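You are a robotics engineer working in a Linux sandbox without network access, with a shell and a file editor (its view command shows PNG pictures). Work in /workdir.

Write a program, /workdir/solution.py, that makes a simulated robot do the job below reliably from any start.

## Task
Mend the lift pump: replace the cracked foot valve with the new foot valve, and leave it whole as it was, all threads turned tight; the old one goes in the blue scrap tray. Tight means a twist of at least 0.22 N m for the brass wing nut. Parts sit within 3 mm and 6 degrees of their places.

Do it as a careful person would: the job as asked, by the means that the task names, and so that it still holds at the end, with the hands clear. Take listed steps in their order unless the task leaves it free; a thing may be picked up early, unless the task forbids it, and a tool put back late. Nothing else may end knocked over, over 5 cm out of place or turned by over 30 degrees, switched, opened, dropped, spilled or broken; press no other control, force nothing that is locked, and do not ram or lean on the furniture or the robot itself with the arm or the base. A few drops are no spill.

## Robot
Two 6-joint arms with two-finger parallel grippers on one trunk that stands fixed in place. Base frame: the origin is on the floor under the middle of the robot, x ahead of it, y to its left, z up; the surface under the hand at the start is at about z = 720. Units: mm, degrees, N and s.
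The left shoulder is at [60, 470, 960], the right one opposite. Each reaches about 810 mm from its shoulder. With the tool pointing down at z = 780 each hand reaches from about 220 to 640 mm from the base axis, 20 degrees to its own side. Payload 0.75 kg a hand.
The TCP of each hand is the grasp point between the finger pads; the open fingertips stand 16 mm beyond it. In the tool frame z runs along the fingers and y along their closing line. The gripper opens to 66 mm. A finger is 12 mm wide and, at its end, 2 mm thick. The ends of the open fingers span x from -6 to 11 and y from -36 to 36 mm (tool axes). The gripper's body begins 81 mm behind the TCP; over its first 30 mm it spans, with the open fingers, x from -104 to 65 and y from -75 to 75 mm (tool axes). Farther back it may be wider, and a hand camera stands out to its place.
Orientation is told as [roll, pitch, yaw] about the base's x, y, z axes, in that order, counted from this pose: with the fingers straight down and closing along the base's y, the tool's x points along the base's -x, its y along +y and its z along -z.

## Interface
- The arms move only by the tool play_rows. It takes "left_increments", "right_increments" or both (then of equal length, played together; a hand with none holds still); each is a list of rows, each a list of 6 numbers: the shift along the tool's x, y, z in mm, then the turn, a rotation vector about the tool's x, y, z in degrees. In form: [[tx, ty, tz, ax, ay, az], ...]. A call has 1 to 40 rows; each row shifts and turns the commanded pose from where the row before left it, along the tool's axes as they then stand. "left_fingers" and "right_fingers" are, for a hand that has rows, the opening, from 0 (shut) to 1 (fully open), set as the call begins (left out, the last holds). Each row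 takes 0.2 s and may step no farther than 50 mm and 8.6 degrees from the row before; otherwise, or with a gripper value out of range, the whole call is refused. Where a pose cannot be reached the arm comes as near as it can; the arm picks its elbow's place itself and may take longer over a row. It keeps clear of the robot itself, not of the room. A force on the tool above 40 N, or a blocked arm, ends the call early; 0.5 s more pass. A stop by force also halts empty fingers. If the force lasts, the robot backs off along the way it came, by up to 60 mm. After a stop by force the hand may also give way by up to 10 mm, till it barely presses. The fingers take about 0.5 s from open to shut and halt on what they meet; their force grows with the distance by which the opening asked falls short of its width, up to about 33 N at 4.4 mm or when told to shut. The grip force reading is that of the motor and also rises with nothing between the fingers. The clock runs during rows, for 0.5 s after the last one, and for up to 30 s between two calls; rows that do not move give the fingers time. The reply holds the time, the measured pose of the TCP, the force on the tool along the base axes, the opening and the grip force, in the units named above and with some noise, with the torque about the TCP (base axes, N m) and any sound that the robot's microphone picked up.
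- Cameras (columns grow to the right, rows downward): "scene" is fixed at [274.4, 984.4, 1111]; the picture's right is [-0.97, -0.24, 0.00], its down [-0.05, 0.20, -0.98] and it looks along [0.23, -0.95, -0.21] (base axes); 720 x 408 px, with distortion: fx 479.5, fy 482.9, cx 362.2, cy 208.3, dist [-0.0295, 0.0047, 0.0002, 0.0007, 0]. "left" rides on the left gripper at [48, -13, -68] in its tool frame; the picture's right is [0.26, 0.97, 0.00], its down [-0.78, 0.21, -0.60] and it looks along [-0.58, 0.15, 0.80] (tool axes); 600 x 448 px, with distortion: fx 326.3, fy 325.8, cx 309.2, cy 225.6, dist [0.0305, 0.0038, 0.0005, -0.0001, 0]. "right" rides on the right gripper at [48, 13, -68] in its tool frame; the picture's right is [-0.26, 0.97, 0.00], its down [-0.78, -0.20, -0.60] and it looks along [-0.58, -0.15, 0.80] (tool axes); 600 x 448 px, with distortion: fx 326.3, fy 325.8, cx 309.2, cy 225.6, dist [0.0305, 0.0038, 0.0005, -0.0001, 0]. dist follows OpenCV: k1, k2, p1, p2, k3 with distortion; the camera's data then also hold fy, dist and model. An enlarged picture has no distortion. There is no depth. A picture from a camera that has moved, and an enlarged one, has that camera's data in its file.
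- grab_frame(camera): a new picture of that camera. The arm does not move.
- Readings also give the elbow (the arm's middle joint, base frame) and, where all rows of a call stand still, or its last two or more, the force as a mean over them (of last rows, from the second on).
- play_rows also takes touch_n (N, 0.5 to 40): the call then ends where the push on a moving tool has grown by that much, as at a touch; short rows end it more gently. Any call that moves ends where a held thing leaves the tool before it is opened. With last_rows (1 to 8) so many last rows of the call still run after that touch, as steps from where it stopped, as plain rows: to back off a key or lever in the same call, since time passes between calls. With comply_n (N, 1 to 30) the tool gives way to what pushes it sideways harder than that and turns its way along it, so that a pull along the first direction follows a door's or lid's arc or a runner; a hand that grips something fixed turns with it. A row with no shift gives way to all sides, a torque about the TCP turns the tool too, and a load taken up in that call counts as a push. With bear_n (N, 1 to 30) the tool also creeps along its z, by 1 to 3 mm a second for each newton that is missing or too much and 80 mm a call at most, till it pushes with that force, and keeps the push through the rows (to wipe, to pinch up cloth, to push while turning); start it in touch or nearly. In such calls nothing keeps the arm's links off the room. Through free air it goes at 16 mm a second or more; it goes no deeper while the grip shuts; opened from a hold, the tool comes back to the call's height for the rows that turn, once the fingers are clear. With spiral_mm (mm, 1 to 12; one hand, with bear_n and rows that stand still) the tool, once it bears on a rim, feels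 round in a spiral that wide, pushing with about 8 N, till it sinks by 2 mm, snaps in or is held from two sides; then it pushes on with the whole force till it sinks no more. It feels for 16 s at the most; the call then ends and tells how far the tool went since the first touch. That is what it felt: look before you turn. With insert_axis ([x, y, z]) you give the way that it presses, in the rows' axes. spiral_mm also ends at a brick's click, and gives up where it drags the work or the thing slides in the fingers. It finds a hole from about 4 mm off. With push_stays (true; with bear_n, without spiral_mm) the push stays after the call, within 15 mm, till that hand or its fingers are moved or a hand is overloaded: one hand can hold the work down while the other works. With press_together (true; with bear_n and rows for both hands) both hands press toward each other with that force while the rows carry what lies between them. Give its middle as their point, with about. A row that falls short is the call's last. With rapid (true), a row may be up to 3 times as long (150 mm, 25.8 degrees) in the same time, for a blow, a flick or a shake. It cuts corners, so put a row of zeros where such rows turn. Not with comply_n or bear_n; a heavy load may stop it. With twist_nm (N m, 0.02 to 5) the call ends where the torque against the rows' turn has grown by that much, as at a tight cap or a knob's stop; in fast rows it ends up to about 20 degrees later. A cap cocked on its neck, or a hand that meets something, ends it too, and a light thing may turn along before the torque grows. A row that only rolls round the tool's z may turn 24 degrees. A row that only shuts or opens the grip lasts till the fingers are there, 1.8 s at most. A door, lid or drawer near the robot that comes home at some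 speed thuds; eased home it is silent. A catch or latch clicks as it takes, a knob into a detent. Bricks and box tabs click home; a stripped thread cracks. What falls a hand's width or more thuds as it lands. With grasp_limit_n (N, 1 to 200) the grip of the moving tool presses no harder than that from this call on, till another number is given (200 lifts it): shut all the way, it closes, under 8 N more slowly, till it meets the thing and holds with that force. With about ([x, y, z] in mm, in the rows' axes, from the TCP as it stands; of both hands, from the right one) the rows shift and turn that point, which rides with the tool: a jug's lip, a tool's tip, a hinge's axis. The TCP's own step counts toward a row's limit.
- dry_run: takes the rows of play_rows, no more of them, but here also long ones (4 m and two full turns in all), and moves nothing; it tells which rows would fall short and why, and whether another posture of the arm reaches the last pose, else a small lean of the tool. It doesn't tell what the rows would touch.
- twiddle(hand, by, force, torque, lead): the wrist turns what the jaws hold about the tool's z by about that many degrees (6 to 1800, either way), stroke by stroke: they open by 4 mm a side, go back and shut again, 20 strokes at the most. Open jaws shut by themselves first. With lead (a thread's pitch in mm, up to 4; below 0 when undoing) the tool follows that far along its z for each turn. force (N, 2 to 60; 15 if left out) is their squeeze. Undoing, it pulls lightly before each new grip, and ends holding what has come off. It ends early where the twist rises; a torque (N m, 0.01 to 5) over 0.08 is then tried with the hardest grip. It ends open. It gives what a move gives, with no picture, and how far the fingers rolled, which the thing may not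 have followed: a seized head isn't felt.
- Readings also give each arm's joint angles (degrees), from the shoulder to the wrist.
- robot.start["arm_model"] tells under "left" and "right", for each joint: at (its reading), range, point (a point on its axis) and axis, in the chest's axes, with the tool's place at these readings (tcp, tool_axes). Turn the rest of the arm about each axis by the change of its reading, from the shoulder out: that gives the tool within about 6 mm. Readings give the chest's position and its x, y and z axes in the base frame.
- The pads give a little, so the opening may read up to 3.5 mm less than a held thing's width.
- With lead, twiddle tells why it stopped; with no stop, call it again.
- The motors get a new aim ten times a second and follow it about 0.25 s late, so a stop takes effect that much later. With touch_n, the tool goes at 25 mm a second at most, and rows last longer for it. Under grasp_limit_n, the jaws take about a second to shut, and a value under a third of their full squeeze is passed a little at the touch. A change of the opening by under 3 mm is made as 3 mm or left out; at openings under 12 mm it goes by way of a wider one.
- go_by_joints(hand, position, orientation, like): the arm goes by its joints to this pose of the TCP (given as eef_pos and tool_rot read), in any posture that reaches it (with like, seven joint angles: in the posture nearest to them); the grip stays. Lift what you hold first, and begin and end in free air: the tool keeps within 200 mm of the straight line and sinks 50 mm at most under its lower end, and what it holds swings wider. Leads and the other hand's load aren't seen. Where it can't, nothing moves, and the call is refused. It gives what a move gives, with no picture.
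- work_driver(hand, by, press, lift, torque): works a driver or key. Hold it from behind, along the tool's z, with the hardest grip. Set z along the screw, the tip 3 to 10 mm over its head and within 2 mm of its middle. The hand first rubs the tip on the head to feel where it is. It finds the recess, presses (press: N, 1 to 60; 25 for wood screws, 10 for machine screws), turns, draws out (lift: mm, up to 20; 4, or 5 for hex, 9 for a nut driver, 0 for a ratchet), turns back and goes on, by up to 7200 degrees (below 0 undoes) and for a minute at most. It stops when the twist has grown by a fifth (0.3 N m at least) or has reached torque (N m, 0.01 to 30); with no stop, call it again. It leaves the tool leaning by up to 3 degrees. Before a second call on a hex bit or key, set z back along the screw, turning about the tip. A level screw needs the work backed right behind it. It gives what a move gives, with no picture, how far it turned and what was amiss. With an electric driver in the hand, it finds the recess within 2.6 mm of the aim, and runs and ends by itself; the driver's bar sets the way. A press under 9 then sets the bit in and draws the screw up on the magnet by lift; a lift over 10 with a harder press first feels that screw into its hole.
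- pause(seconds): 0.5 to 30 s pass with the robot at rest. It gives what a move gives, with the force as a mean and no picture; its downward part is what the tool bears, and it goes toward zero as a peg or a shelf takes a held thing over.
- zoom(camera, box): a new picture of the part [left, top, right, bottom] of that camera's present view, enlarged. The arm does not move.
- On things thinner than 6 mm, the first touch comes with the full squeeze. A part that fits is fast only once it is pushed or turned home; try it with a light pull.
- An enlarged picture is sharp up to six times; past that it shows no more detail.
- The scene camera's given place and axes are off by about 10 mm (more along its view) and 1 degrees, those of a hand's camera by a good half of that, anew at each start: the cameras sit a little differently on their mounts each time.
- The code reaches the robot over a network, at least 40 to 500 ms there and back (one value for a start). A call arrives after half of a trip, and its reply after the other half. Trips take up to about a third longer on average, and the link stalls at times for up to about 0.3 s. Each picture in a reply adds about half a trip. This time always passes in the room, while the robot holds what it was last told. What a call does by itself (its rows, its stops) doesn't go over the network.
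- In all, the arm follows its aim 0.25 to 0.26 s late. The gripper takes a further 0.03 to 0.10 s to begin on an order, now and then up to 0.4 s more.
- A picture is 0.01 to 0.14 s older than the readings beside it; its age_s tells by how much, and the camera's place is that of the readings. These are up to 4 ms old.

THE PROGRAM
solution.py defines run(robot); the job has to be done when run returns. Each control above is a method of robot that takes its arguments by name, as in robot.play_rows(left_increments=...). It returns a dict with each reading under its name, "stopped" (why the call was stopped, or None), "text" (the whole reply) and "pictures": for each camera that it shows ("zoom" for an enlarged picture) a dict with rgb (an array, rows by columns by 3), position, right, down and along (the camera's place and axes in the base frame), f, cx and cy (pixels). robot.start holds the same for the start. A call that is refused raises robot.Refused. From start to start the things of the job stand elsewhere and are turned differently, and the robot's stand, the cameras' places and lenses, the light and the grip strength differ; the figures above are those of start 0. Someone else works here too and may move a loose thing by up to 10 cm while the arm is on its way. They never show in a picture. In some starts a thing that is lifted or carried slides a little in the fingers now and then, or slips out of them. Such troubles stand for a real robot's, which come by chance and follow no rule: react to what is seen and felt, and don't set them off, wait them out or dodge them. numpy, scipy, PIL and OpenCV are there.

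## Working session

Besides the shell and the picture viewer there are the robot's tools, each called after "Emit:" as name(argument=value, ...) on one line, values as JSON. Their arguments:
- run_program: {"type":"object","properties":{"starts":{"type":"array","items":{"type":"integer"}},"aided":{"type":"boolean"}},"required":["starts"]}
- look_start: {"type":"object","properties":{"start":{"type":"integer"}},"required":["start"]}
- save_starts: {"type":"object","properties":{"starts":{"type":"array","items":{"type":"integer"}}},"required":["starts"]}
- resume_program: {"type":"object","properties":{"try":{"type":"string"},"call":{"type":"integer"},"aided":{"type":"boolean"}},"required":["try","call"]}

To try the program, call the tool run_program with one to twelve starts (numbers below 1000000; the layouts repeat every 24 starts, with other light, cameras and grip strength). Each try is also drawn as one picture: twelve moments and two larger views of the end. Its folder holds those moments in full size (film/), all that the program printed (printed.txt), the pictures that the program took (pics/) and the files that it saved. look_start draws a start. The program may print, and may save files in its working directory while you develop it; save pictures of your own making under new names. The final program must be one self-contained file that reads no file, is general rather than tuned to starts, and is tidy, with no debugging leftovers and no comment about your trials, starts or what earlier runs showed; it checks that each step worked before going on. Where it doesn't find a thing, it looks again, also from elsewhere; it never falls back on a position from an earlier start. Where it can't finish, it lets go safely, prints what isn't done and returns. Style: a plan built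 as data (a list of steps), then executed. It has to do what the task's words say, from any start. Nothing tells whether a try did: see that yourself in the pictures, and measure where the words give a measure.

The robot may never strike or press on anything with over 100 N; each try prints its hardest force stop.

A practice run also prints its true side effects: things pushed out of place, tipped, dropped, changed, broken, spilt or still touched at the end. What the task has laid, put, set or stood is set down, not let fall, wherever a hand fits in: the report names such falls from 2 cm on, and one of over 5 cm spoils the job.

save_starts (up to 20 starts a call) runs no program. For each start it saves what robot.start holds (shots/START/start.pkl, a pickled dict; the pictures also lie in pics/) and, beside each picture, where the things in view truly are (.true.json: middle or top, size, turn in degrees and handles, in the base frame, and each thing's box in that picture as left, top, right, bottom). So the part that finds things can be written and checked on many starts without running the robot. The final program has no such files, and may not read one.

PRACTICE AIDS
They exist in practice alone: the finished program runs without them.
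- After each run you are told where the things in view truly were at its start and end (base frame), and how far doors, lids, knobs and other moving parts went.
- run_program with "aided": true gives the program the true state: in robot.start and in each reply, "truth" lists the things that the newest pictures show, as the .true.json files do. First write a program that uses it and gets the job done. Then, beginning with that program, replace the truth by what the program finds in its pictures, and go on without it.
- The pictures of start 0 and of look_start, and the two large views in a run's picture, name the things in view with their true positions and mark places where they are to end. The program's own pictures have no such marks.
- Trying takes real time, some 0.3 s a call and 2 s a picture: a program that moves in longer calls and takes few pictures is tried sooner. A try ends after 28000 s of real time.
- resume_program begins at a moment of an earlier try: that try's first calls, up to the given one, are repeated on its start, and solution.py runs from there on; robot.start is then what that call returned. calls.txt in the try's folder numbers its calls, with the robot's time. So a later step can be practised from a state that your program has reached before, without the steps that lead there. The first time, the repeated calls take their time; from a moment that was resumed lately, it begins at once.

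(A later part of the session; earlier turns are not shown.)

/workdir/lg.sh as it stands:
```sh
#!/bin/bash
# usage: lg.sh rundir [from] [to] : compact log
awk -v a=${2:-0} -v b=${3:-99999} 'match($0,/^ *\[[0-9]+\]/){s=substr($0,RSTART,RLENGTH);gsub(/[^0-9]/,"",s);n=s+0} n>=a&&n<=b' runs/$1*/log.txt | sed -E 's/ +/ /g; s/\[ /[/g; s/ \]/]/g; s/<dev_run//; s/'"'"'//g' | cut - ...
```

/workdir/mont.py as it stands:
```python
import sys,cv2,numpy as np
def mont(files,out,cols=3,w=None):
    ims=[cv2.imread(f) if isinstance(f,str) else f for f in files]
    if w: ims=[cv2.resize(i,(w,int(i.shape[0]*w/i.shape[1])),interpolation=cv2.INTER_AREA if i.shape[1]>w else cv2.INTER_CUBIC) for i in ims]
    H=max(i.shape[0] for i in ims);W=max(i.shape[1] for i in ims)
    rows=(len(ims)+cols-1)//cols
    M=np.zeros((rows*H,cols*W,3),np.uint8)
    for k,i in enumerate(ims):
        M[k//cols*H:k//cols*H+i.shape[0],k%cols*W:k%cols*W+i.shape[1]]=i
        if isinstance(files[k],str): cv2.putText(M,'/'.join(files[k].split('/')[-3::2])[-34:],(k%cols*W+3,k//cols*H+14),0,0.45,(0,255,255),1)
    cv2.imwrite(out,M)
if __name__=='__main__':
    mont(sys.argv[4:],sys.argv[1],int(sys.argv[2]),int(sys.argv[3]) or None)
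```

Emit:
run_program(starts=[1,2,3], aided=true)

```text
start 1: the program ran to its end; ended at 70 s after 42 calls; force stops 0; side effects: lift knob is still touched; picture: runs/025_start1/film.png
truly, at the start (base frame, mm): new foot valve middle [352.0, 366.0, 732.0], turned 127.0 degrees; pump barrel middle [482.0, 330.0, 810.0], turned -90.0 degrees; pump head middle [505.0, 330.0, 872.0], turned -90.0 degrees; brass wing nut middle [505.0, 382.0, 884.0], turned -90.0 degrees; brass wing nut middle [505.0, 278.0, 884.0], turned -90.0 degrees; red pump knob middle [505.0, 330.0, 913.0], turned -90.0 degrees; blue scrap tray top [430.0, 10.0, 724.0], turned -90.0 degrees; pale roller middle [520.0, -497.0, 793.0], turned -90.0 degrees; brass bush middle [395.0, -490.0, 731.0], turned -90.0 degrees; pale roller middle [520.0, -575.0, 793.0], turned -90.0 degrees; brass bush middle [325.0, -496.0, 731.0], turned -90.0 degrees; brass bush middle [395.0, -558.0, 731.0], turned -90.0 degrees; brass bush middle [325.0, -564.0, 731.0], turned -90.0 degrees; dark king roller middle [520.0, -653.0, 805.0], turned -90.0 degrees; brass bush middle [395.0, -626.0, 731.0], turned -90.0 degrees; roller holder middle [520.0, -575.0, 734.0], turned -90.0 degrees
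truly, at the end (base frame, mm): new foot valve middle [352.0, 366.0, 732.0], turned 127.0 degrees; pump barrel middle [482.0, 330.0, 810.0], turned -90.0 degrees; pump plunger middle [506.0, 330.0, 903.0], turned -90.0 degrees; pump head middle [505.0, 330.0, 872.0], turned -90.0 degrees; brass wing nut middle [505.0, 382.0, 884.0], turned -90.0 degrees; brass wing nut middle [505.0, 278.0, 884.0], turned -90.0 degrees; red pump knob middle [365.0, 213.0, 778.0], turned -101.0 degrees; blue scrap tray top [430.0, 10.0, 724.0], turned -90.0 degrees; blue scrap tray middle [430.0, 10.0, 734.0], turned -90.0 degrees; pale roller middle [520.0, -497.0, 793.0], turned -90.0 degrees; brass bush middle [395.0, -490.0, 731.0], turned -90.0 degrees; pale roller middle [520.0, -575.0, 793.0], turned -90.0 degrees; brass bush middle [325.0, -496.0, 731.0], turned -90.0 degrees; brass bush middle [395.0, -558.0, 731.0], turned -90.0 degrees; brass bush middle [325.0, -564.0, 731.0], turned -90.0 degrees; dark king roller middle [520.0, -653.0, 805.0], turned -90.0 degrees
trouble 2 the knob is not in the fingers as it should be
trouble 2 the knob is not in the fingers as it should be
trouble 2 the knob is not in the fingers as it should be
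failed 2 pull the knob off

start 2: the program ran to its end; ended at 1054 s after 647 calls; force stops 0; side effects: none; picture: runs/025_start2/film.png
truly, at the start (base frame, mm): new foot valve middle [391.0, 263.0, 732.0], turned 102.0 degrees; pump barrel middle [532.0, 280.0, 810.0], turned -90.0 degrees; pump plunger middle [555.0, 280.0, 844.0], turned -90.0 degrees; pump head middle [555.0, 280.0, 872.0], turned -90.0 degrees; brass wing nut middle [555.0, 332.0, 884.0], turned -90.0 degrees; brass wing nut middle [555.0, 228.0, 884.0], turned -90.0 degrees; red pump knob middle [555.0, 280.0, 913.0], turned -90.0 degrees; blue scrap tray top [480.0, -40.0, 724.0], turned -90.0 degrees; blue scrap tray middle [480.0, -40.0, 734.0], turned -90.0 degrees
truly, at the end (base frame, mm): pump barrel middle [531.0, 280.0, 810.0], turned -89.0 degrees; pump plunger middle [554.0, 279.0, 845.0], turned -90.0 degrees; pump head middle [554.0, 280.0, 872.0], turned -90.0 degrees; brass wing nut middle [555.0, 332.0, 885.0], turned -96.0 degrees; brass wing nut middle [555.0, 228.0, 884.0], turned -44.0 degrees; red pump knob middle [554.0, 279.0, 913.0], turned -97.0 degrees; cracked foot valve middle [484.0, -18.0, 736.0], turned -105.0 degrees; blue scrap tray top [480.0, -40.0, 724.0], turned -90.0 degrees; brass bush middle [375.0, -546.0, 731.0], turned -90.0 degrees; brass bush middle [445.0, -540.0, 731.0], turned -90.0 degrees; pale roller middle [570.0, -547.0, 793.0], turned -90.0 degrees; brass bush middle [375.0, -614.0, 731.0], turned -90.0 degrees; brass bush middle [445.0, -608.0, 731.0], turned -90.0 degrees; pale roller middle [570.0, -625.0, 793.0], turned -90.0 degrees; brass bush middle [375.0, -682.0, 731.0], turned -90.0 degrees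; brass bush middle [445.0, -676.0, 731.0], turned -90.0 degrees
done

start 3: the program ran to its end; ended at 93 s after 47 calls; force stops 0; side effects: none; picture: runs/025_start3/film.png
truly, at the start (base frame, mm): new foot valve middle [333.0, 363.0, 732.0], turned 94.0 degrees; pump barrel middle [432.0, 280.0, 810.0], turned -90.0 degrees; pump plunger middle [455.0, 280.0, 844.0], turned -90.0 degrees; pump head middle [455.0, 280.0, 872.0], turned -90.0 degrees; brass wing nut middle [455.0, 332.0, 884.0], turned -90.0 degrees; brass wing nut middle [455.0, 228.0, 884.0], turned -90.0 degrees; red pump knob middle [455.0, 280.0, 913.0], turned -90.0 degrees; blue scrap tray top [380.0, -40.0, 724.0], turned -90.0 degrees; blue scrap tray middle [380.0, -40.0, 734.0], turned -90.0 degrees
truly, at the end (base frame, mm): new foot valve middle [333.0, 363.0, 732.0], turned 94.0 degrees; pump barrel middle [432.0, 280.0, 810.0], turned -90.0 degrees; pump plunger middle [456.0, 280.0, 844.0], turned -84.0 degrees; pump head middle [455.0, 280.0, 872.0], turned -90.0 degrees; brass wing nut middle [455.0, 332.0, 884.0], turned -90.0 degrees; brass wing nut middle [455.0, 228.0, 884.0], turned -90.0 degrees; red pump knob middle [456.0, 280.0, 913.0], turned -84.0 degrees; leaflet middle [675.0, 360.0, 853.0], turned -85.0 degrees; pale roller middle [470.0, -547.0, 793.0], turned -90.0 degrees; brass bush middle [345.0, -540.0, 731.0], turned -90.0 degrees; pale roller middle [470.0, -625.0, 793.0], turned -90.0 degrees; brass bush middle [345.0, -608.0, 731.0], turned -90.0 degrees; roller holder middle [470.0, -625.0, 734.0], turned -90.0 degrees; dark king roller middle [470.0, -703.0, 805.0], turned -90.0 degrees; brass bush middle [345.0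, -676.0, 731.0], turned -90.0 degrees; blue scrap tray middle [380.0, -40.0, 734.0], turned -90.0 degrees
trouble 2 the knob is not in the fingers as it should be
trouble 2 a place is out of reach
trouble 2 a place is out of reach
failed 2 pull the knob off
```

```bash
cd /workdir; ls runs | tail -4; for d in runs/025*; do echo $d; grep "=====\|TROUBLE\|heard\|^real" $d/log.txt | cut -c1-200; done
```

```text
024_start0
025_start1
025_start2
025_start3
runs/025_start1
===== 0 measure the pump real 1
===== 1 find the new valve and the tray real 20
===== 2 pull the knob off real 28
   [26] play_rows: heard: pop
TROUBLE 2 Trouble('the knob is not in the fingers as it should be')
TROUBLE 2 Trouble('the knob is not in the fingers as it should be')
TROUBLE 2 Trouble('the knob is not in the fingers as it should be')
runs/025_start2
===== 0 measure the pump real 5
===== 1 find the new valve and the tray real 23
===== 2 pull the knob off real 32
   [27] play_rows: heard: pop
===== 3 push the plunger down real 73
===== 4 unscrew the left wing nut real 109
===== 5 unscrew the right wing nut real 282
===== 6 lift off the barrel with its head and plunger real 447
===== 7 lay the cracked valve in the tray real 492
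===== 8 seat the new valve real 526
===== 9 put the barrel back with its head and plunger real 557
===== 10 start the left wing nut real 637
===== 11 run the left wing nut down real 684
===== 12 start the right wing nut real 819
===== 13 screw the right wing nut tight real 859
===== 14 screw the left wing nut tight real 1044
===== 15 try the right wing nut again real 1127
===== 16 put the knob on the plunger real 1175
   [630] play_rows: heard: snap
===== 17 press the knob home real 1226
===== 18 look the pump over real 1236
real 1248
runs/025_start3
===== 0 measure the pump real 5
===== 1 find the new valve and the tray real 27
===== 2 pull the knob off real 40
TROUBLE 2 Trouble('the knob is not in the fingers as it should be')
TROUBLE 2 Trouble('a place is out of reach')
TROUBLE 2 Trouble('a place is out of reach')
```

```bash
cd /workdir && ls -la --time-style=full-iso runs/025_start*/log.txt runs/025_start*/ck_0.pkl; W=230 ./lg.sh 025_start1 14 | grep -v "^ head\|^ barrel\|File\|~~\|\^^" | head -70; ls runs/025_start1 runs/025_start3
```

```text
-rw-r--r-- 1 agent agent 895930 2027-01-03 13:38:33.481016681 +0000 runs/025_start1/ck_0.pkl
-rw-r--r-- 1 agent agent   9576 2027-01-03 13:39:47.706711507 +0000 runs/025_start1/log.txt
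-rw-r--r-- 1 agent agent 895058 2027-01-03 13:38:36.861246600 +0000 runs/025_start2/ck_0.pkl
-rw-r--r-- 1 agent agent 128010 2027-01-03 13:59:20.085347268 +0000 runs/025_start2/log.txt
-rw-r--r-- 1 agent agent 895057 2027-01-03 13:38:36.895027068 +0000 runs/025_start3/ck_0.pkl
-rw-r--r-- 1 agent agent  11350 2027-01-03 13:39:55.417293428 +0000 runs/025_start3/log.txt
[14] t=28 move<travel<watch tips [-223.83 40.12 210.15] yaw 0 q6 25 lean 0.3 lag [0.18 0.3 -0.07 0.38 -0.19 -0.75] F [-3 2 0] Tz 0.08 w 65.9
[16] t=32 move<travel<watch tips [-156.94 -230.23 205.54] yaw -30 q6 23 lean 1.1 lag [0.27 -0.19 -0.03 0.6 -0.61 -0.7] F [-5 7 -1] Tz 0.13 w 65.9
[17] LOOK spot [tray, base] cam [-0.38 -0.23 -0.31 -0.05 -0.18 -0.03] {tray: (92, 51), base: (166, 155)} 0.4s
 tray [-77.34 -322.34 0. -0.1] tilt [0. 0.]
 truth blue scrap tray [-75. -320.] z [0. 28.] yaw 0.0 tilt 0
CKPT 2 call 17
===== 2 pull the knob off real 28
[18] t=37 move<travel<close_in tips [3.09 -1.39 240.15] yaw -60 q6 -42 lean 0.3 lag [-0.28 -0.29 0.39 0.31 -0.65 -0.46] F [-10 3 -3] Tz 0.12 w 60.2
[19] LOOK sight [knob, head, base] cam [0.75 -0.24 0.8 -0.13 -0.14 0.03] {knob: (79, 76), head: (86, 66), barrel: (13, 12), base: (123, 110)} 0.3s
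 knob [-0.26 0.07 174.28 0.01] tilt [-0.04 0.01]
 truth red pump knob [0. 0.] z [174. 211.] yaw 0.0 tilt 0
[20] t=41 settle<adjust<close_in tips [1.05 -1.04 213.19] yaw -60 q6 -42 lean 0.3 lag [-0.28 -0.26 0.82 0.21 -0.65 0.13] F [-4 1 0] Tz -0.05 w 60.2
[21] t=43 settle<adjust<close_in tips [2.06 -3. 217.27] yaw -60 q6 -42 lean 0.3 lag [-0.21 -0.26 1.11 -0.05 -0.74 0.5] F [-1 0 2] Tz -0.14 w 60.2
[22] LOOK sight [knob, head, base] cam [0.13 -0.23 -0.1 -0.02 -0.1 0.] {knob: (96, 95), head: (86, 57), barrel: (18, 13), base: (133, 116)} 0.4s
 knob [-0.07 0.09 174.08 -0.1] tilt [-0.02 0.]
 truth red pump knob [0. 0.] z [174. 211.] yaw 0.0 tilt 0
[23] t=46 feel<close_in<take tips [1.47 -2.57 192.66] yaw -60 q6 -42 lean 0.1 lag [0.45 -0.29 1.24 -0.06 -0.94 0.44] F [0 1 3] Tz -0.05 w 60.2
[24] t=47 grip<shut_on<take<pull_knob tips [1.5 -2.47 191.06] yaw -60 q6 -41 lean 0.2 lag [0.34 -0.31 0.96 0.22 -0.55 0.24] F [0 0 4] Tz -0.07 w 34.2
[25] t=51 feel<pull_knob<take_off tips [1.29 -2.38 250.43] yaw -60 q6 -41 lean 0.4 lag [0.36 -2.08 -0.17 0.11 -0.45 0.19] F [-4 3 -15] Tz -0.02 w 34.2
 [26] play_rows: heard: pop
[26] t=53 bear<pull_knob<take_off tips [5.18 -3.57 269.74] yaw -60 q6 -41 lean 2.8 lag [0.02 -1.6 0.05 0.08 -0.52 0.11] F [2 0 -4] Tz -0.01 w 34.2
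[27] t=54 move<pull_knob<take_off tips [1.3 -3. 283.24] yaw -60 q6 -41 lean 0.3 lag [-0.32 -0.2 0.22 0.29 -0.48 -0.39] F [-11 3 -4] Tz 0.1 w 34.2
[28] LOOK check_hold [knob, base] cam [-0.01 0.21 -0.16 -0.01 0.05 0.06] {knob: (111, 91), base: (80, 77)} 0.1s
 knob [0.34 -0.43 266.34 0.29] tilt [-0.59 0.19] hold [2.72 0.24 33.17] [0.61 -0.05]
 truth red pump knob [0. 0.] z [266. 303.] yaw 0.0 tilt 0
[29] t=60 move<travel<set_down tips [-138.12 -119.7 57.81] yaw -80 q6 -38 lean 1.0 lag [-0. 0.01 0.88 0.68 -0.71 -0.12] F [0 0 4] Tz -0.08 w 34.2
[30] LOOK check_hold [base] cam [-0.63 0.09 0.16 0.02 0.06 -0.11] {knob: (103, 40), base: (137, 118)} 0.1s
 truth red pump knob [-138. -116.] z [41. 78.] yaw -20.0 tilt 0
[31] LOOK check_hold [base] cam [0. -0.01 0.03 -0.01 0. -0.02] {knob: (103, 38), base: (136, 116)} 0.1s
 truth red pump knob [-138. -116.] z [41. 78.] yaw -20.0 tilt 0
TROUBLE 2 Trouble(the knob is not in the fingers as it should be)
Traceback (most recent call last):
<run_path>.Trouble: the knob is not in the fingers as it should be

CKPT fail2_0 call 31
[33] t=62 feel<recover tips [-136.69 -118.02 74.67] yaw -80 q6 -38 lean 1.3 lag [-0.06 -1.18 -0.16 0.55 -0.3 -0.02] F [0 0 -5] Tz -0.03 w 34.2
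[34] t=64 move<travel<set_down tips [-138.68 -120.61 57.9] yaw -75 q6 -33 lean 0.9 lag [0.54 0.13 0.77 0.78 -0.71 -0.08] F [0 0 2] Tz -0.13 w 34.2
[35] LOOK check_hold [base] cam [-0.12 -0.03 0.11 0. -0.02 -0.02] {knob: (105, 41), base: (146, 121)} 0.1s
 truth red pump knob [-138. -117.] z [40. 78.] yaw -15.0 tilt 0
[36] LOOK check_hold [base] cam [0.02 0.02 0.02 -0.01 0. -0.] {knob: (102, 38), base: (147, 121)} 0.1s
 truth red pump knob [-139. -117.] z [40. 77.] yaw -15.0 tilt 0
TROUBLE 2 Trouble(the knob is not in the fingers as it should be)
Traceback (most recent call last):
<run_path>.Trouble: the knob is not in the fingers as it should be

CKPT fail2_1 call 36
[38] t=67 feel<recover tips [-138.88 -120.34 74.19] yaw -75 q6 -33 lean 0.8 lag [0.45 -1.12 -0.21 0.56 -0.26 -0.11] F [1 0 -6] Tz -0.03 w 34.2
[39] t=68 move<travel<set_down tips [-140.51 -120.68 56.42] yaw -70 q6 -29 lean 0.8 lag [0.5 0.14 0.57 0.62 -0.6 0.22] F [0 1 2] Tz -0.17 w 34.2
[40] LOOK check_hold [base] cam [0.01 -0.02 0.01 0. 0. -0.01] {knob: (104, 41), base: (128, 105)} 0.1s
 truth red pump knob [-140. -117.] z [40. 77.] yaw -11.0 tilt 1
[41] LOOK check_hold [base] cam [0.02 0.04 0.02 -0.01 0. 0.] {knob: (98, 38), base: (129, 106)} 0.1s
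 truth red pump knob [-140. -117.] z [40. 77.] yaw -11.0 tilt 1
TROUBLE 2 Trouble(the knob is not in the fingers as it should be)
Traceback (most recent call last):
<run_path>.Trouble: the knob is not in the fingers as it should be
runs/025_start1:
calls.txt
ck_0.pkl
ck_1.pkl
ck_2.pkl
ck_fail2_0.pkl
ck_fail2_1.pkl
ck_fail2_2.pkl
f0005_head.jpg
f0007_head.jpg
f0009_head.jpg
f0011_head.jpg
f0013_newvalve.jpg
f0017_tray.jpg
f0019_knob.jpg
f0022_knob.jpg
f0028_knob.jpg
f0030_knob.jpg
f0031_knob.jpg
f0035_knob.jpg
f0036_knob.jpg
f0040_knob.jpg
f0041_knob.jpg
film
film.png
log.txt
pics
printed.txt
solution.py
z0032_trouble.png
z0037_trouble.png
z0042_trouble.png

runs/025_start3:
calls.txt
ck_0.pkl
ck_1.pkl
ck_2.pkl
ck_fail2_0.pkl
ck_fail2_1.pkl
ck_fail2_2.pkl
f0006_head.jpg
f0008_head.jpg
f0010_head.jpg
f0012_head.jpg
f0014_newvalve.jpg
f0018_tray.jpg
f0020_tray.jpg
f0022_knob.jpg
f0024_knob.jpg
f0035_knob.jpg
f0037_knob.jpg
f0042_knob.jpg
f0044_knob.jpg
f0046_knob.jpg
film
film.png
log.txt
pics
printed.txt
solution.py
z0030_trouble.png
z0038_trouble.png
z0047_trouble.png
```

```bash
cd /workdir && W=230 ./lg.sh 025_start3 14 | grep -v "^ head\|^ barrel\|~~\|\^^" | head -110
```

```text
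[14] LOOK spot [new valve, base] cam [-0.16 0.17 -0.21 0.03 0. 0.] {new valve: (63, 60), base: (281, 169)} 0.1s
 new valve [-122.88 83.1 0. -0.86] tilt [0. 0.]
 truth new foot valve [-122. 83.] z [0. 23.] yaw -176.0 tilt 0
[15] t=38 move<travel<watch tips [-215.34 67.1 208.93] yaw -30 q6 5 lean 0.3 lag [0.32 0.11 -0.33 0.74 0.06 -0.5] F [-3 2 1] Tz 0.05 w 66.1
[17] t=42 move<travel<watch tips [-137.09 -209.68 204.83] yaw -60 q6 -2 lean 1.1 lag [0.37 -0.3 -0.38 0.78 -0.22 -0.54] F [-6 10 -3] Tz 0.14 w 66.1
[18] LOOK spot [base] cam [-0.19 -0.09 0.04 -0.06 -0.11 -0.01] {tray: (89, 39), base: (110, 99)} 0.6s
 truth blue scrap tray [-75. -320.] z [0. 28.] yaw 0.0 tilt 0
[19] t=46 move<travel<watch tips [-97.95 -262.52 206.11] yaw -60 q6 -2 lean 0.6 lag [-0.37 -0.44 -0.31 0.86 -0.11 -0.49] F [-11 14 -4] Tz 0.05 w 66.1
[20] LOOK spot [tray, base] cam [0.78 0.98 -1.62 -0.3 -0.29 -0.13] {tray: (118, 76), base: (25, 25)} 0.3s
 tray [-67.54 -323.66 0. -0.08] tilt [0. 0.]
 truth blue scrap tray [-75. -320.] z [0. 28.] yaw 0.0 tilt 0
CKPT 2 call 20
===== 2 pull the knob off real 40
[21] t=51 move<travel<close_in tips [1.3 -3.32 242.3] yaw -60 q6 -33 lean 0.5 lag [-0.47 -1.29 0.36 0.59 -0.05 -0.46] F [11 -6 2] Tz 0.08 w 60.0
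[22] LOOK sight [knob, head, barrel, base] cam [0.28 -1.05 0.49 -0.09 0.08 0.02] {knob: (68, 68), head: (78, 45), barrel: (30, 30), base: (154, 144)} 0.2s
 knob [-0.19 0.23 174.06 -0.03] tilt [-0.01 0.02]
 truth red pump knob [0. 0.] z [174. 211.] yaw 0.0 tilt 0
[23] t=55 settle<adjust<close_in tips [1.25 -2.3 215.75] yaw -60 q6 -33 lean 0.1 lag [-0.41 0.03 0.35 0.31 -0.07 0.18] F [-2 0 2] Tz -0.1 w 60.0
[24] LOOK sight [knob, head, barrel, base] cam [0.1 -0.06 0.22 0.04 -0.05 -0.01] {knob: (80, 79), head: (94, 74), barrel: (39, 38), base: (154, 136)} 0.2s
 knob [-0.13 0.18 174.18 -0.08] tilt [-0.01 -0.01]
 truth red pump knob [0. 0.] z [174. 211.] yaw 0.0 tilt 0
[25] t=58 feel<close_in<take tips [3.16 -2.57 192.48] yaw -60 q6 -33 lean 0.1 lag [-0.32 -0.18 0.75 0.29 -0.14 0.28] F [2 -1 4] Tz -0.06 w 60.0
[26] t=59 grip<shut_on<take<pull_knob tips [3.14 -2.33 192.] yaw -60 q6 -33 lean 0.1 lag [-0.33 -0.23 0.73 0.37 -0.13 0.17] F [3 -3 5] Tz -0.1 w 34.2
 [27] play_rows: stopped in row 7 (left hand): the held thing left the tool; the commanded pose is now the measured one
[27] t=62 feel<pull_knob<take_off tips [5.17 -1.04 228.67] yaw -60 q6 -33 lean 0.7 lag [0. 0. 0. 0. 0. 0.] F [3 -1 0] Tz -0.08 w 0.0 stopped in row 7 (left hand): the held thing left the tool; the commanded pose is now the measure
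[28] t=64 bear<pull_knob<take_off tips [9.28 -4.39 249.84] yaw -60 q6 -33 lean 3.4 lag [-0.06 -1. -0.48 0.03 -0.09 -0.14] F [-1 -1 -7] Tz 0.05 w 0.0
[29] t=66 move<pull_knob<take_off tips [1.09 -2.65 286.17] yaw -60 q6 -33 lean 0.6 lag [-0. 0.65 -0.92 -0.04 0.28 -0.2] F [-11 6 -4] Tz 0.06 w 0.0
TROUBLE 2 Trouble(the knob is not in the fingers as it should be)
Traceback (most recent call last):
 File "solution.py", line 1714, in dev_run
 step(job,*things);break
 File "solution.py", line 1325, in take_off
 loosen(self, *things)
 File "solution.py", line 1320, in pull_knob
 self.check_hold()
 File "solution.py", line 1150, in check_hold
 raise Trouble(f"the {name} is not in the fingers as it should be")
<run_path>.Trouble: the knob is not in the fingers as it should be

CKPT fail2_0 call 29
[31] t=67 bear<relax<back_off<recover tips [-0.37 -4.89 286.17] yaw -60 q6 -33 lean 1.1 lag [-0.09 -0.42 -0.24 -0.26 -0.04 -0.13] F [1 -2 -2] Tz 0.1 w 0.0
[32] t=69 grip<back_off<recover tips [-0.15 -4.34 286.17] yaw -60 q6 -33 lean 1.0 lag [-0.1 -0.41 -0.24 -0.09 -0.05 -0.13] F [-4 2 -4] Tz 0.08 w 60.0
[33] t=71 move<back_off<recover tips [-1.32 -4.8 320.66] yaw -60 q6 -33 lean 1.2 lag [-0.05 0.55 -1.38 0.12 0.69 -0.02] F [-8 5 -6] Tz -0.07 w 60.0
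[34] t=74 move<travel<watch tips [-26.69 46.82 213.77] yaw -60 q6 -38 lean 0.9 lag [-0.19 0.69 0.19 -0.29 0.17 0.21] F [2 -1 4] Tz 0.13 w 60.0
[35] LOOK spot [base] cam [-0.22 0.38 -0.14 0.07 0.09 -0.07] {knob: (19, 11), base: (239, 214)} 0.3s
 truth red pump knob [1. 0.] z [174. 211.] yaw 6.0 tilt 0
[36] t=78 move<travel<watch tips [42.47 -49.97 208.38] yaw -60 q6 -30 lean 0.2 lag [0.13 0.37 -0.02 -0.11 0.21 -0.01] F [-1 0 2] Tz -0.05 w 60.0
[37] LOOK spot [base] cam [0.04 0.49 -0.14 -0.09 0.14 0.05] {knob: (0, 0), base: (88, 84)} 0.2s
 truth red pump knob [1. 0.] z [174. 211.] yaw 6.0 tilt 0
TROUBLE 2 Trouble(a place is out of reach)
Traceback (most recent call last):
 File "solution.py", line 1713, in dev_run
 if k: job.recover()
 File "solution.py", line 1235, in recover
 self.find(name)
 File "solution.py", line 1034, in find
 shot = self.watch(place, 260, (-90, 90)) if again else self.watch(place, 210)
 File "solution.py", line 1023, in watch
 self.bench.travel(best)
 File "solution.py", line 939, in travel
 if all(self.room(T, widest, points, cargo) > 12 for T in arm.line(up, over, 100)):
 File "solution.py", line 939, in <genexpr>
 if all(self.room(T, widest, points, cargo) > 12 for T in arm.line(up, over, 100)):
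 File "solution.py", line 716, in line
 yield self.within_reach(between)
 File "solution.py", line 682, in within_reach
 raise Trouble("a place is out of reach")
<run_path>.Trouble: a place is out of reach

CKPT fail2_1 call 37
[39] t=81 bear<relax<back_off<recover tips [42.1 -49.45 208.65] yaw -60 q6 -30 lean 0.3 lag [-0.08 -0.28 -0.53 0.07 0.14 -0.06] F [-3 2 -2] Tz 0.0 w 60.0
[40] t=82 grip<back_off<recover tips [42.1 -49.45 208.65] yaw -60 q6 -30 lean 0.3 lag [-0.08 -0.28 -0.53 0.07 0.14 -0.06] F [-3 3 -2] Tz 0.01 w 60.0
[41] t=84 move<back_off<recover tips [42.85 -50.03 244.91] yaw -60 q6 -30 lean 0.3 lag [-0.09 -1.24 -0.53 0.03 0.34 -0.08] F [-1 1 -6] Tz -0.01 w 60.0
[42] LOOK sight [base] cam [-0.14 -0.02 -0.05 -0.04 -0.02 -0.03] {knob: (0, 0), base: (83, 79)} 0.1s
 truth red pump knob [1. 0.] z [174. 211.] yaw 6.0 tilt 0
[42] LOOK spot [base] cam [-0.09 0. -0.06 -0.01 0.02 -0.01] {knob: (0, 0), base: (83, 79)} 0.1s
 truth red pump knob [1. 0.] z [174. 211.] yaw 6.0 tilt 0
[43] t=88 move<travel<watch tips [-49.04 28.19 211.88] yaw -30 q6 -4 lean 0.5 lag [-0.2 0.8 -0.03 -0.35 0.21 0.6] F [1 -2 4] Tz -0.02 w 60.0
[44] LOOK spot [base] cam [-0.08 -0.41 0.4 0.11 -0.12 0.03] {knob: (0, 0), base: (289, 233)} 0.2s
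 truth red pump knob [1. 0.] z [174. 211.] yaw 6.0 tilt 0
[45] t=92 move<travel<watch tips [70.1 -19.61 206.43] yaw -30 q6 -5 lean 0.5 lag [-0.25 0.38 -0.27 -0.25 0.19 -0.06] F [-11 4 -2] Tz 0.12 w 60.0
[46] LOOK spot [base] cam [-0.02 -0.09 0.08 -0.11 0.13 -0.18] {knob: (26, 7), base: (97, 93)} 0.1s
 truth red pump knob [1. 0.] z [174. 211.] yaw 6.0 tilt 0
TROUBLE 2 Trouble(a place is out of reach)
Traceback (most recent call last):
 File "solution.py", line 1714, in dev_run
 step(job,*things);break
 File "solution.py", line 1326, in take_off
 self.park(name)
 File "solution.py", line 1198, in park
 self.find(name)
 File "solution.py", line 1034, in find
 shot = self.watch(place, 260, (-90, 90)) if again else self.watch(place, 210)
 File "solution.py", line 1023, in watch
 self.bench.travel(best)
 File "solution.py", line 939, in travel
 if all(self.room(T, widest, points, cargo) > 12 for T in arm.line(up, over, 100)):
 File "solution.py", line 939, in <genexpr>
 if all(self.room(T, widest, points, cargo) > 12 for T in arm.line(up, over, 100)):
 File "solution.py", line 716, in line
 yield self.within_reach(between)
 File "solution.py", line 682, in within_reach
 raise Trouble("a place is out of reach")
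<run_path>.Trouble: a place is out of reach

CKPT fail2_2 call 46
```

```bash
cd /workdir; ls runs/025_start1/pics | head -40; python mont.py v/m.png 3 600 runs/025_start1/f0028_knob.jpg runs/025_start1/f0030_knob.jpg runs/025_start1/f0040_knob.jpg runs/025_start3/f0018_tray.jpg runs/025_start3/f0020_tray.jpg runs/025_start3/f0014_newvalve.jpg
```

```text
000_left.json
000_left.png
000_right.json
000_right.png
000_scene.json
000_scene.png
002_left.json
002_left.png
004_left.json
004_left.png
009_left.json
009_left.png
012_left.json
012_left.png
014_left.json
014_left.png
017_left.json
017_left.png
019_left.json
019_left.png
022_left.json
022_left.png
024_left.json
024_left.png
029_left.json
029_left.png
036_left.json
036_left.png
039_left.json
039_left.png
040_left.json
040_left.png
041_zoom.json
041_zoom.png
044_left.json
044_left.png
045_left.json
045_left.png
047_zoom.json
047_zoom.png
```

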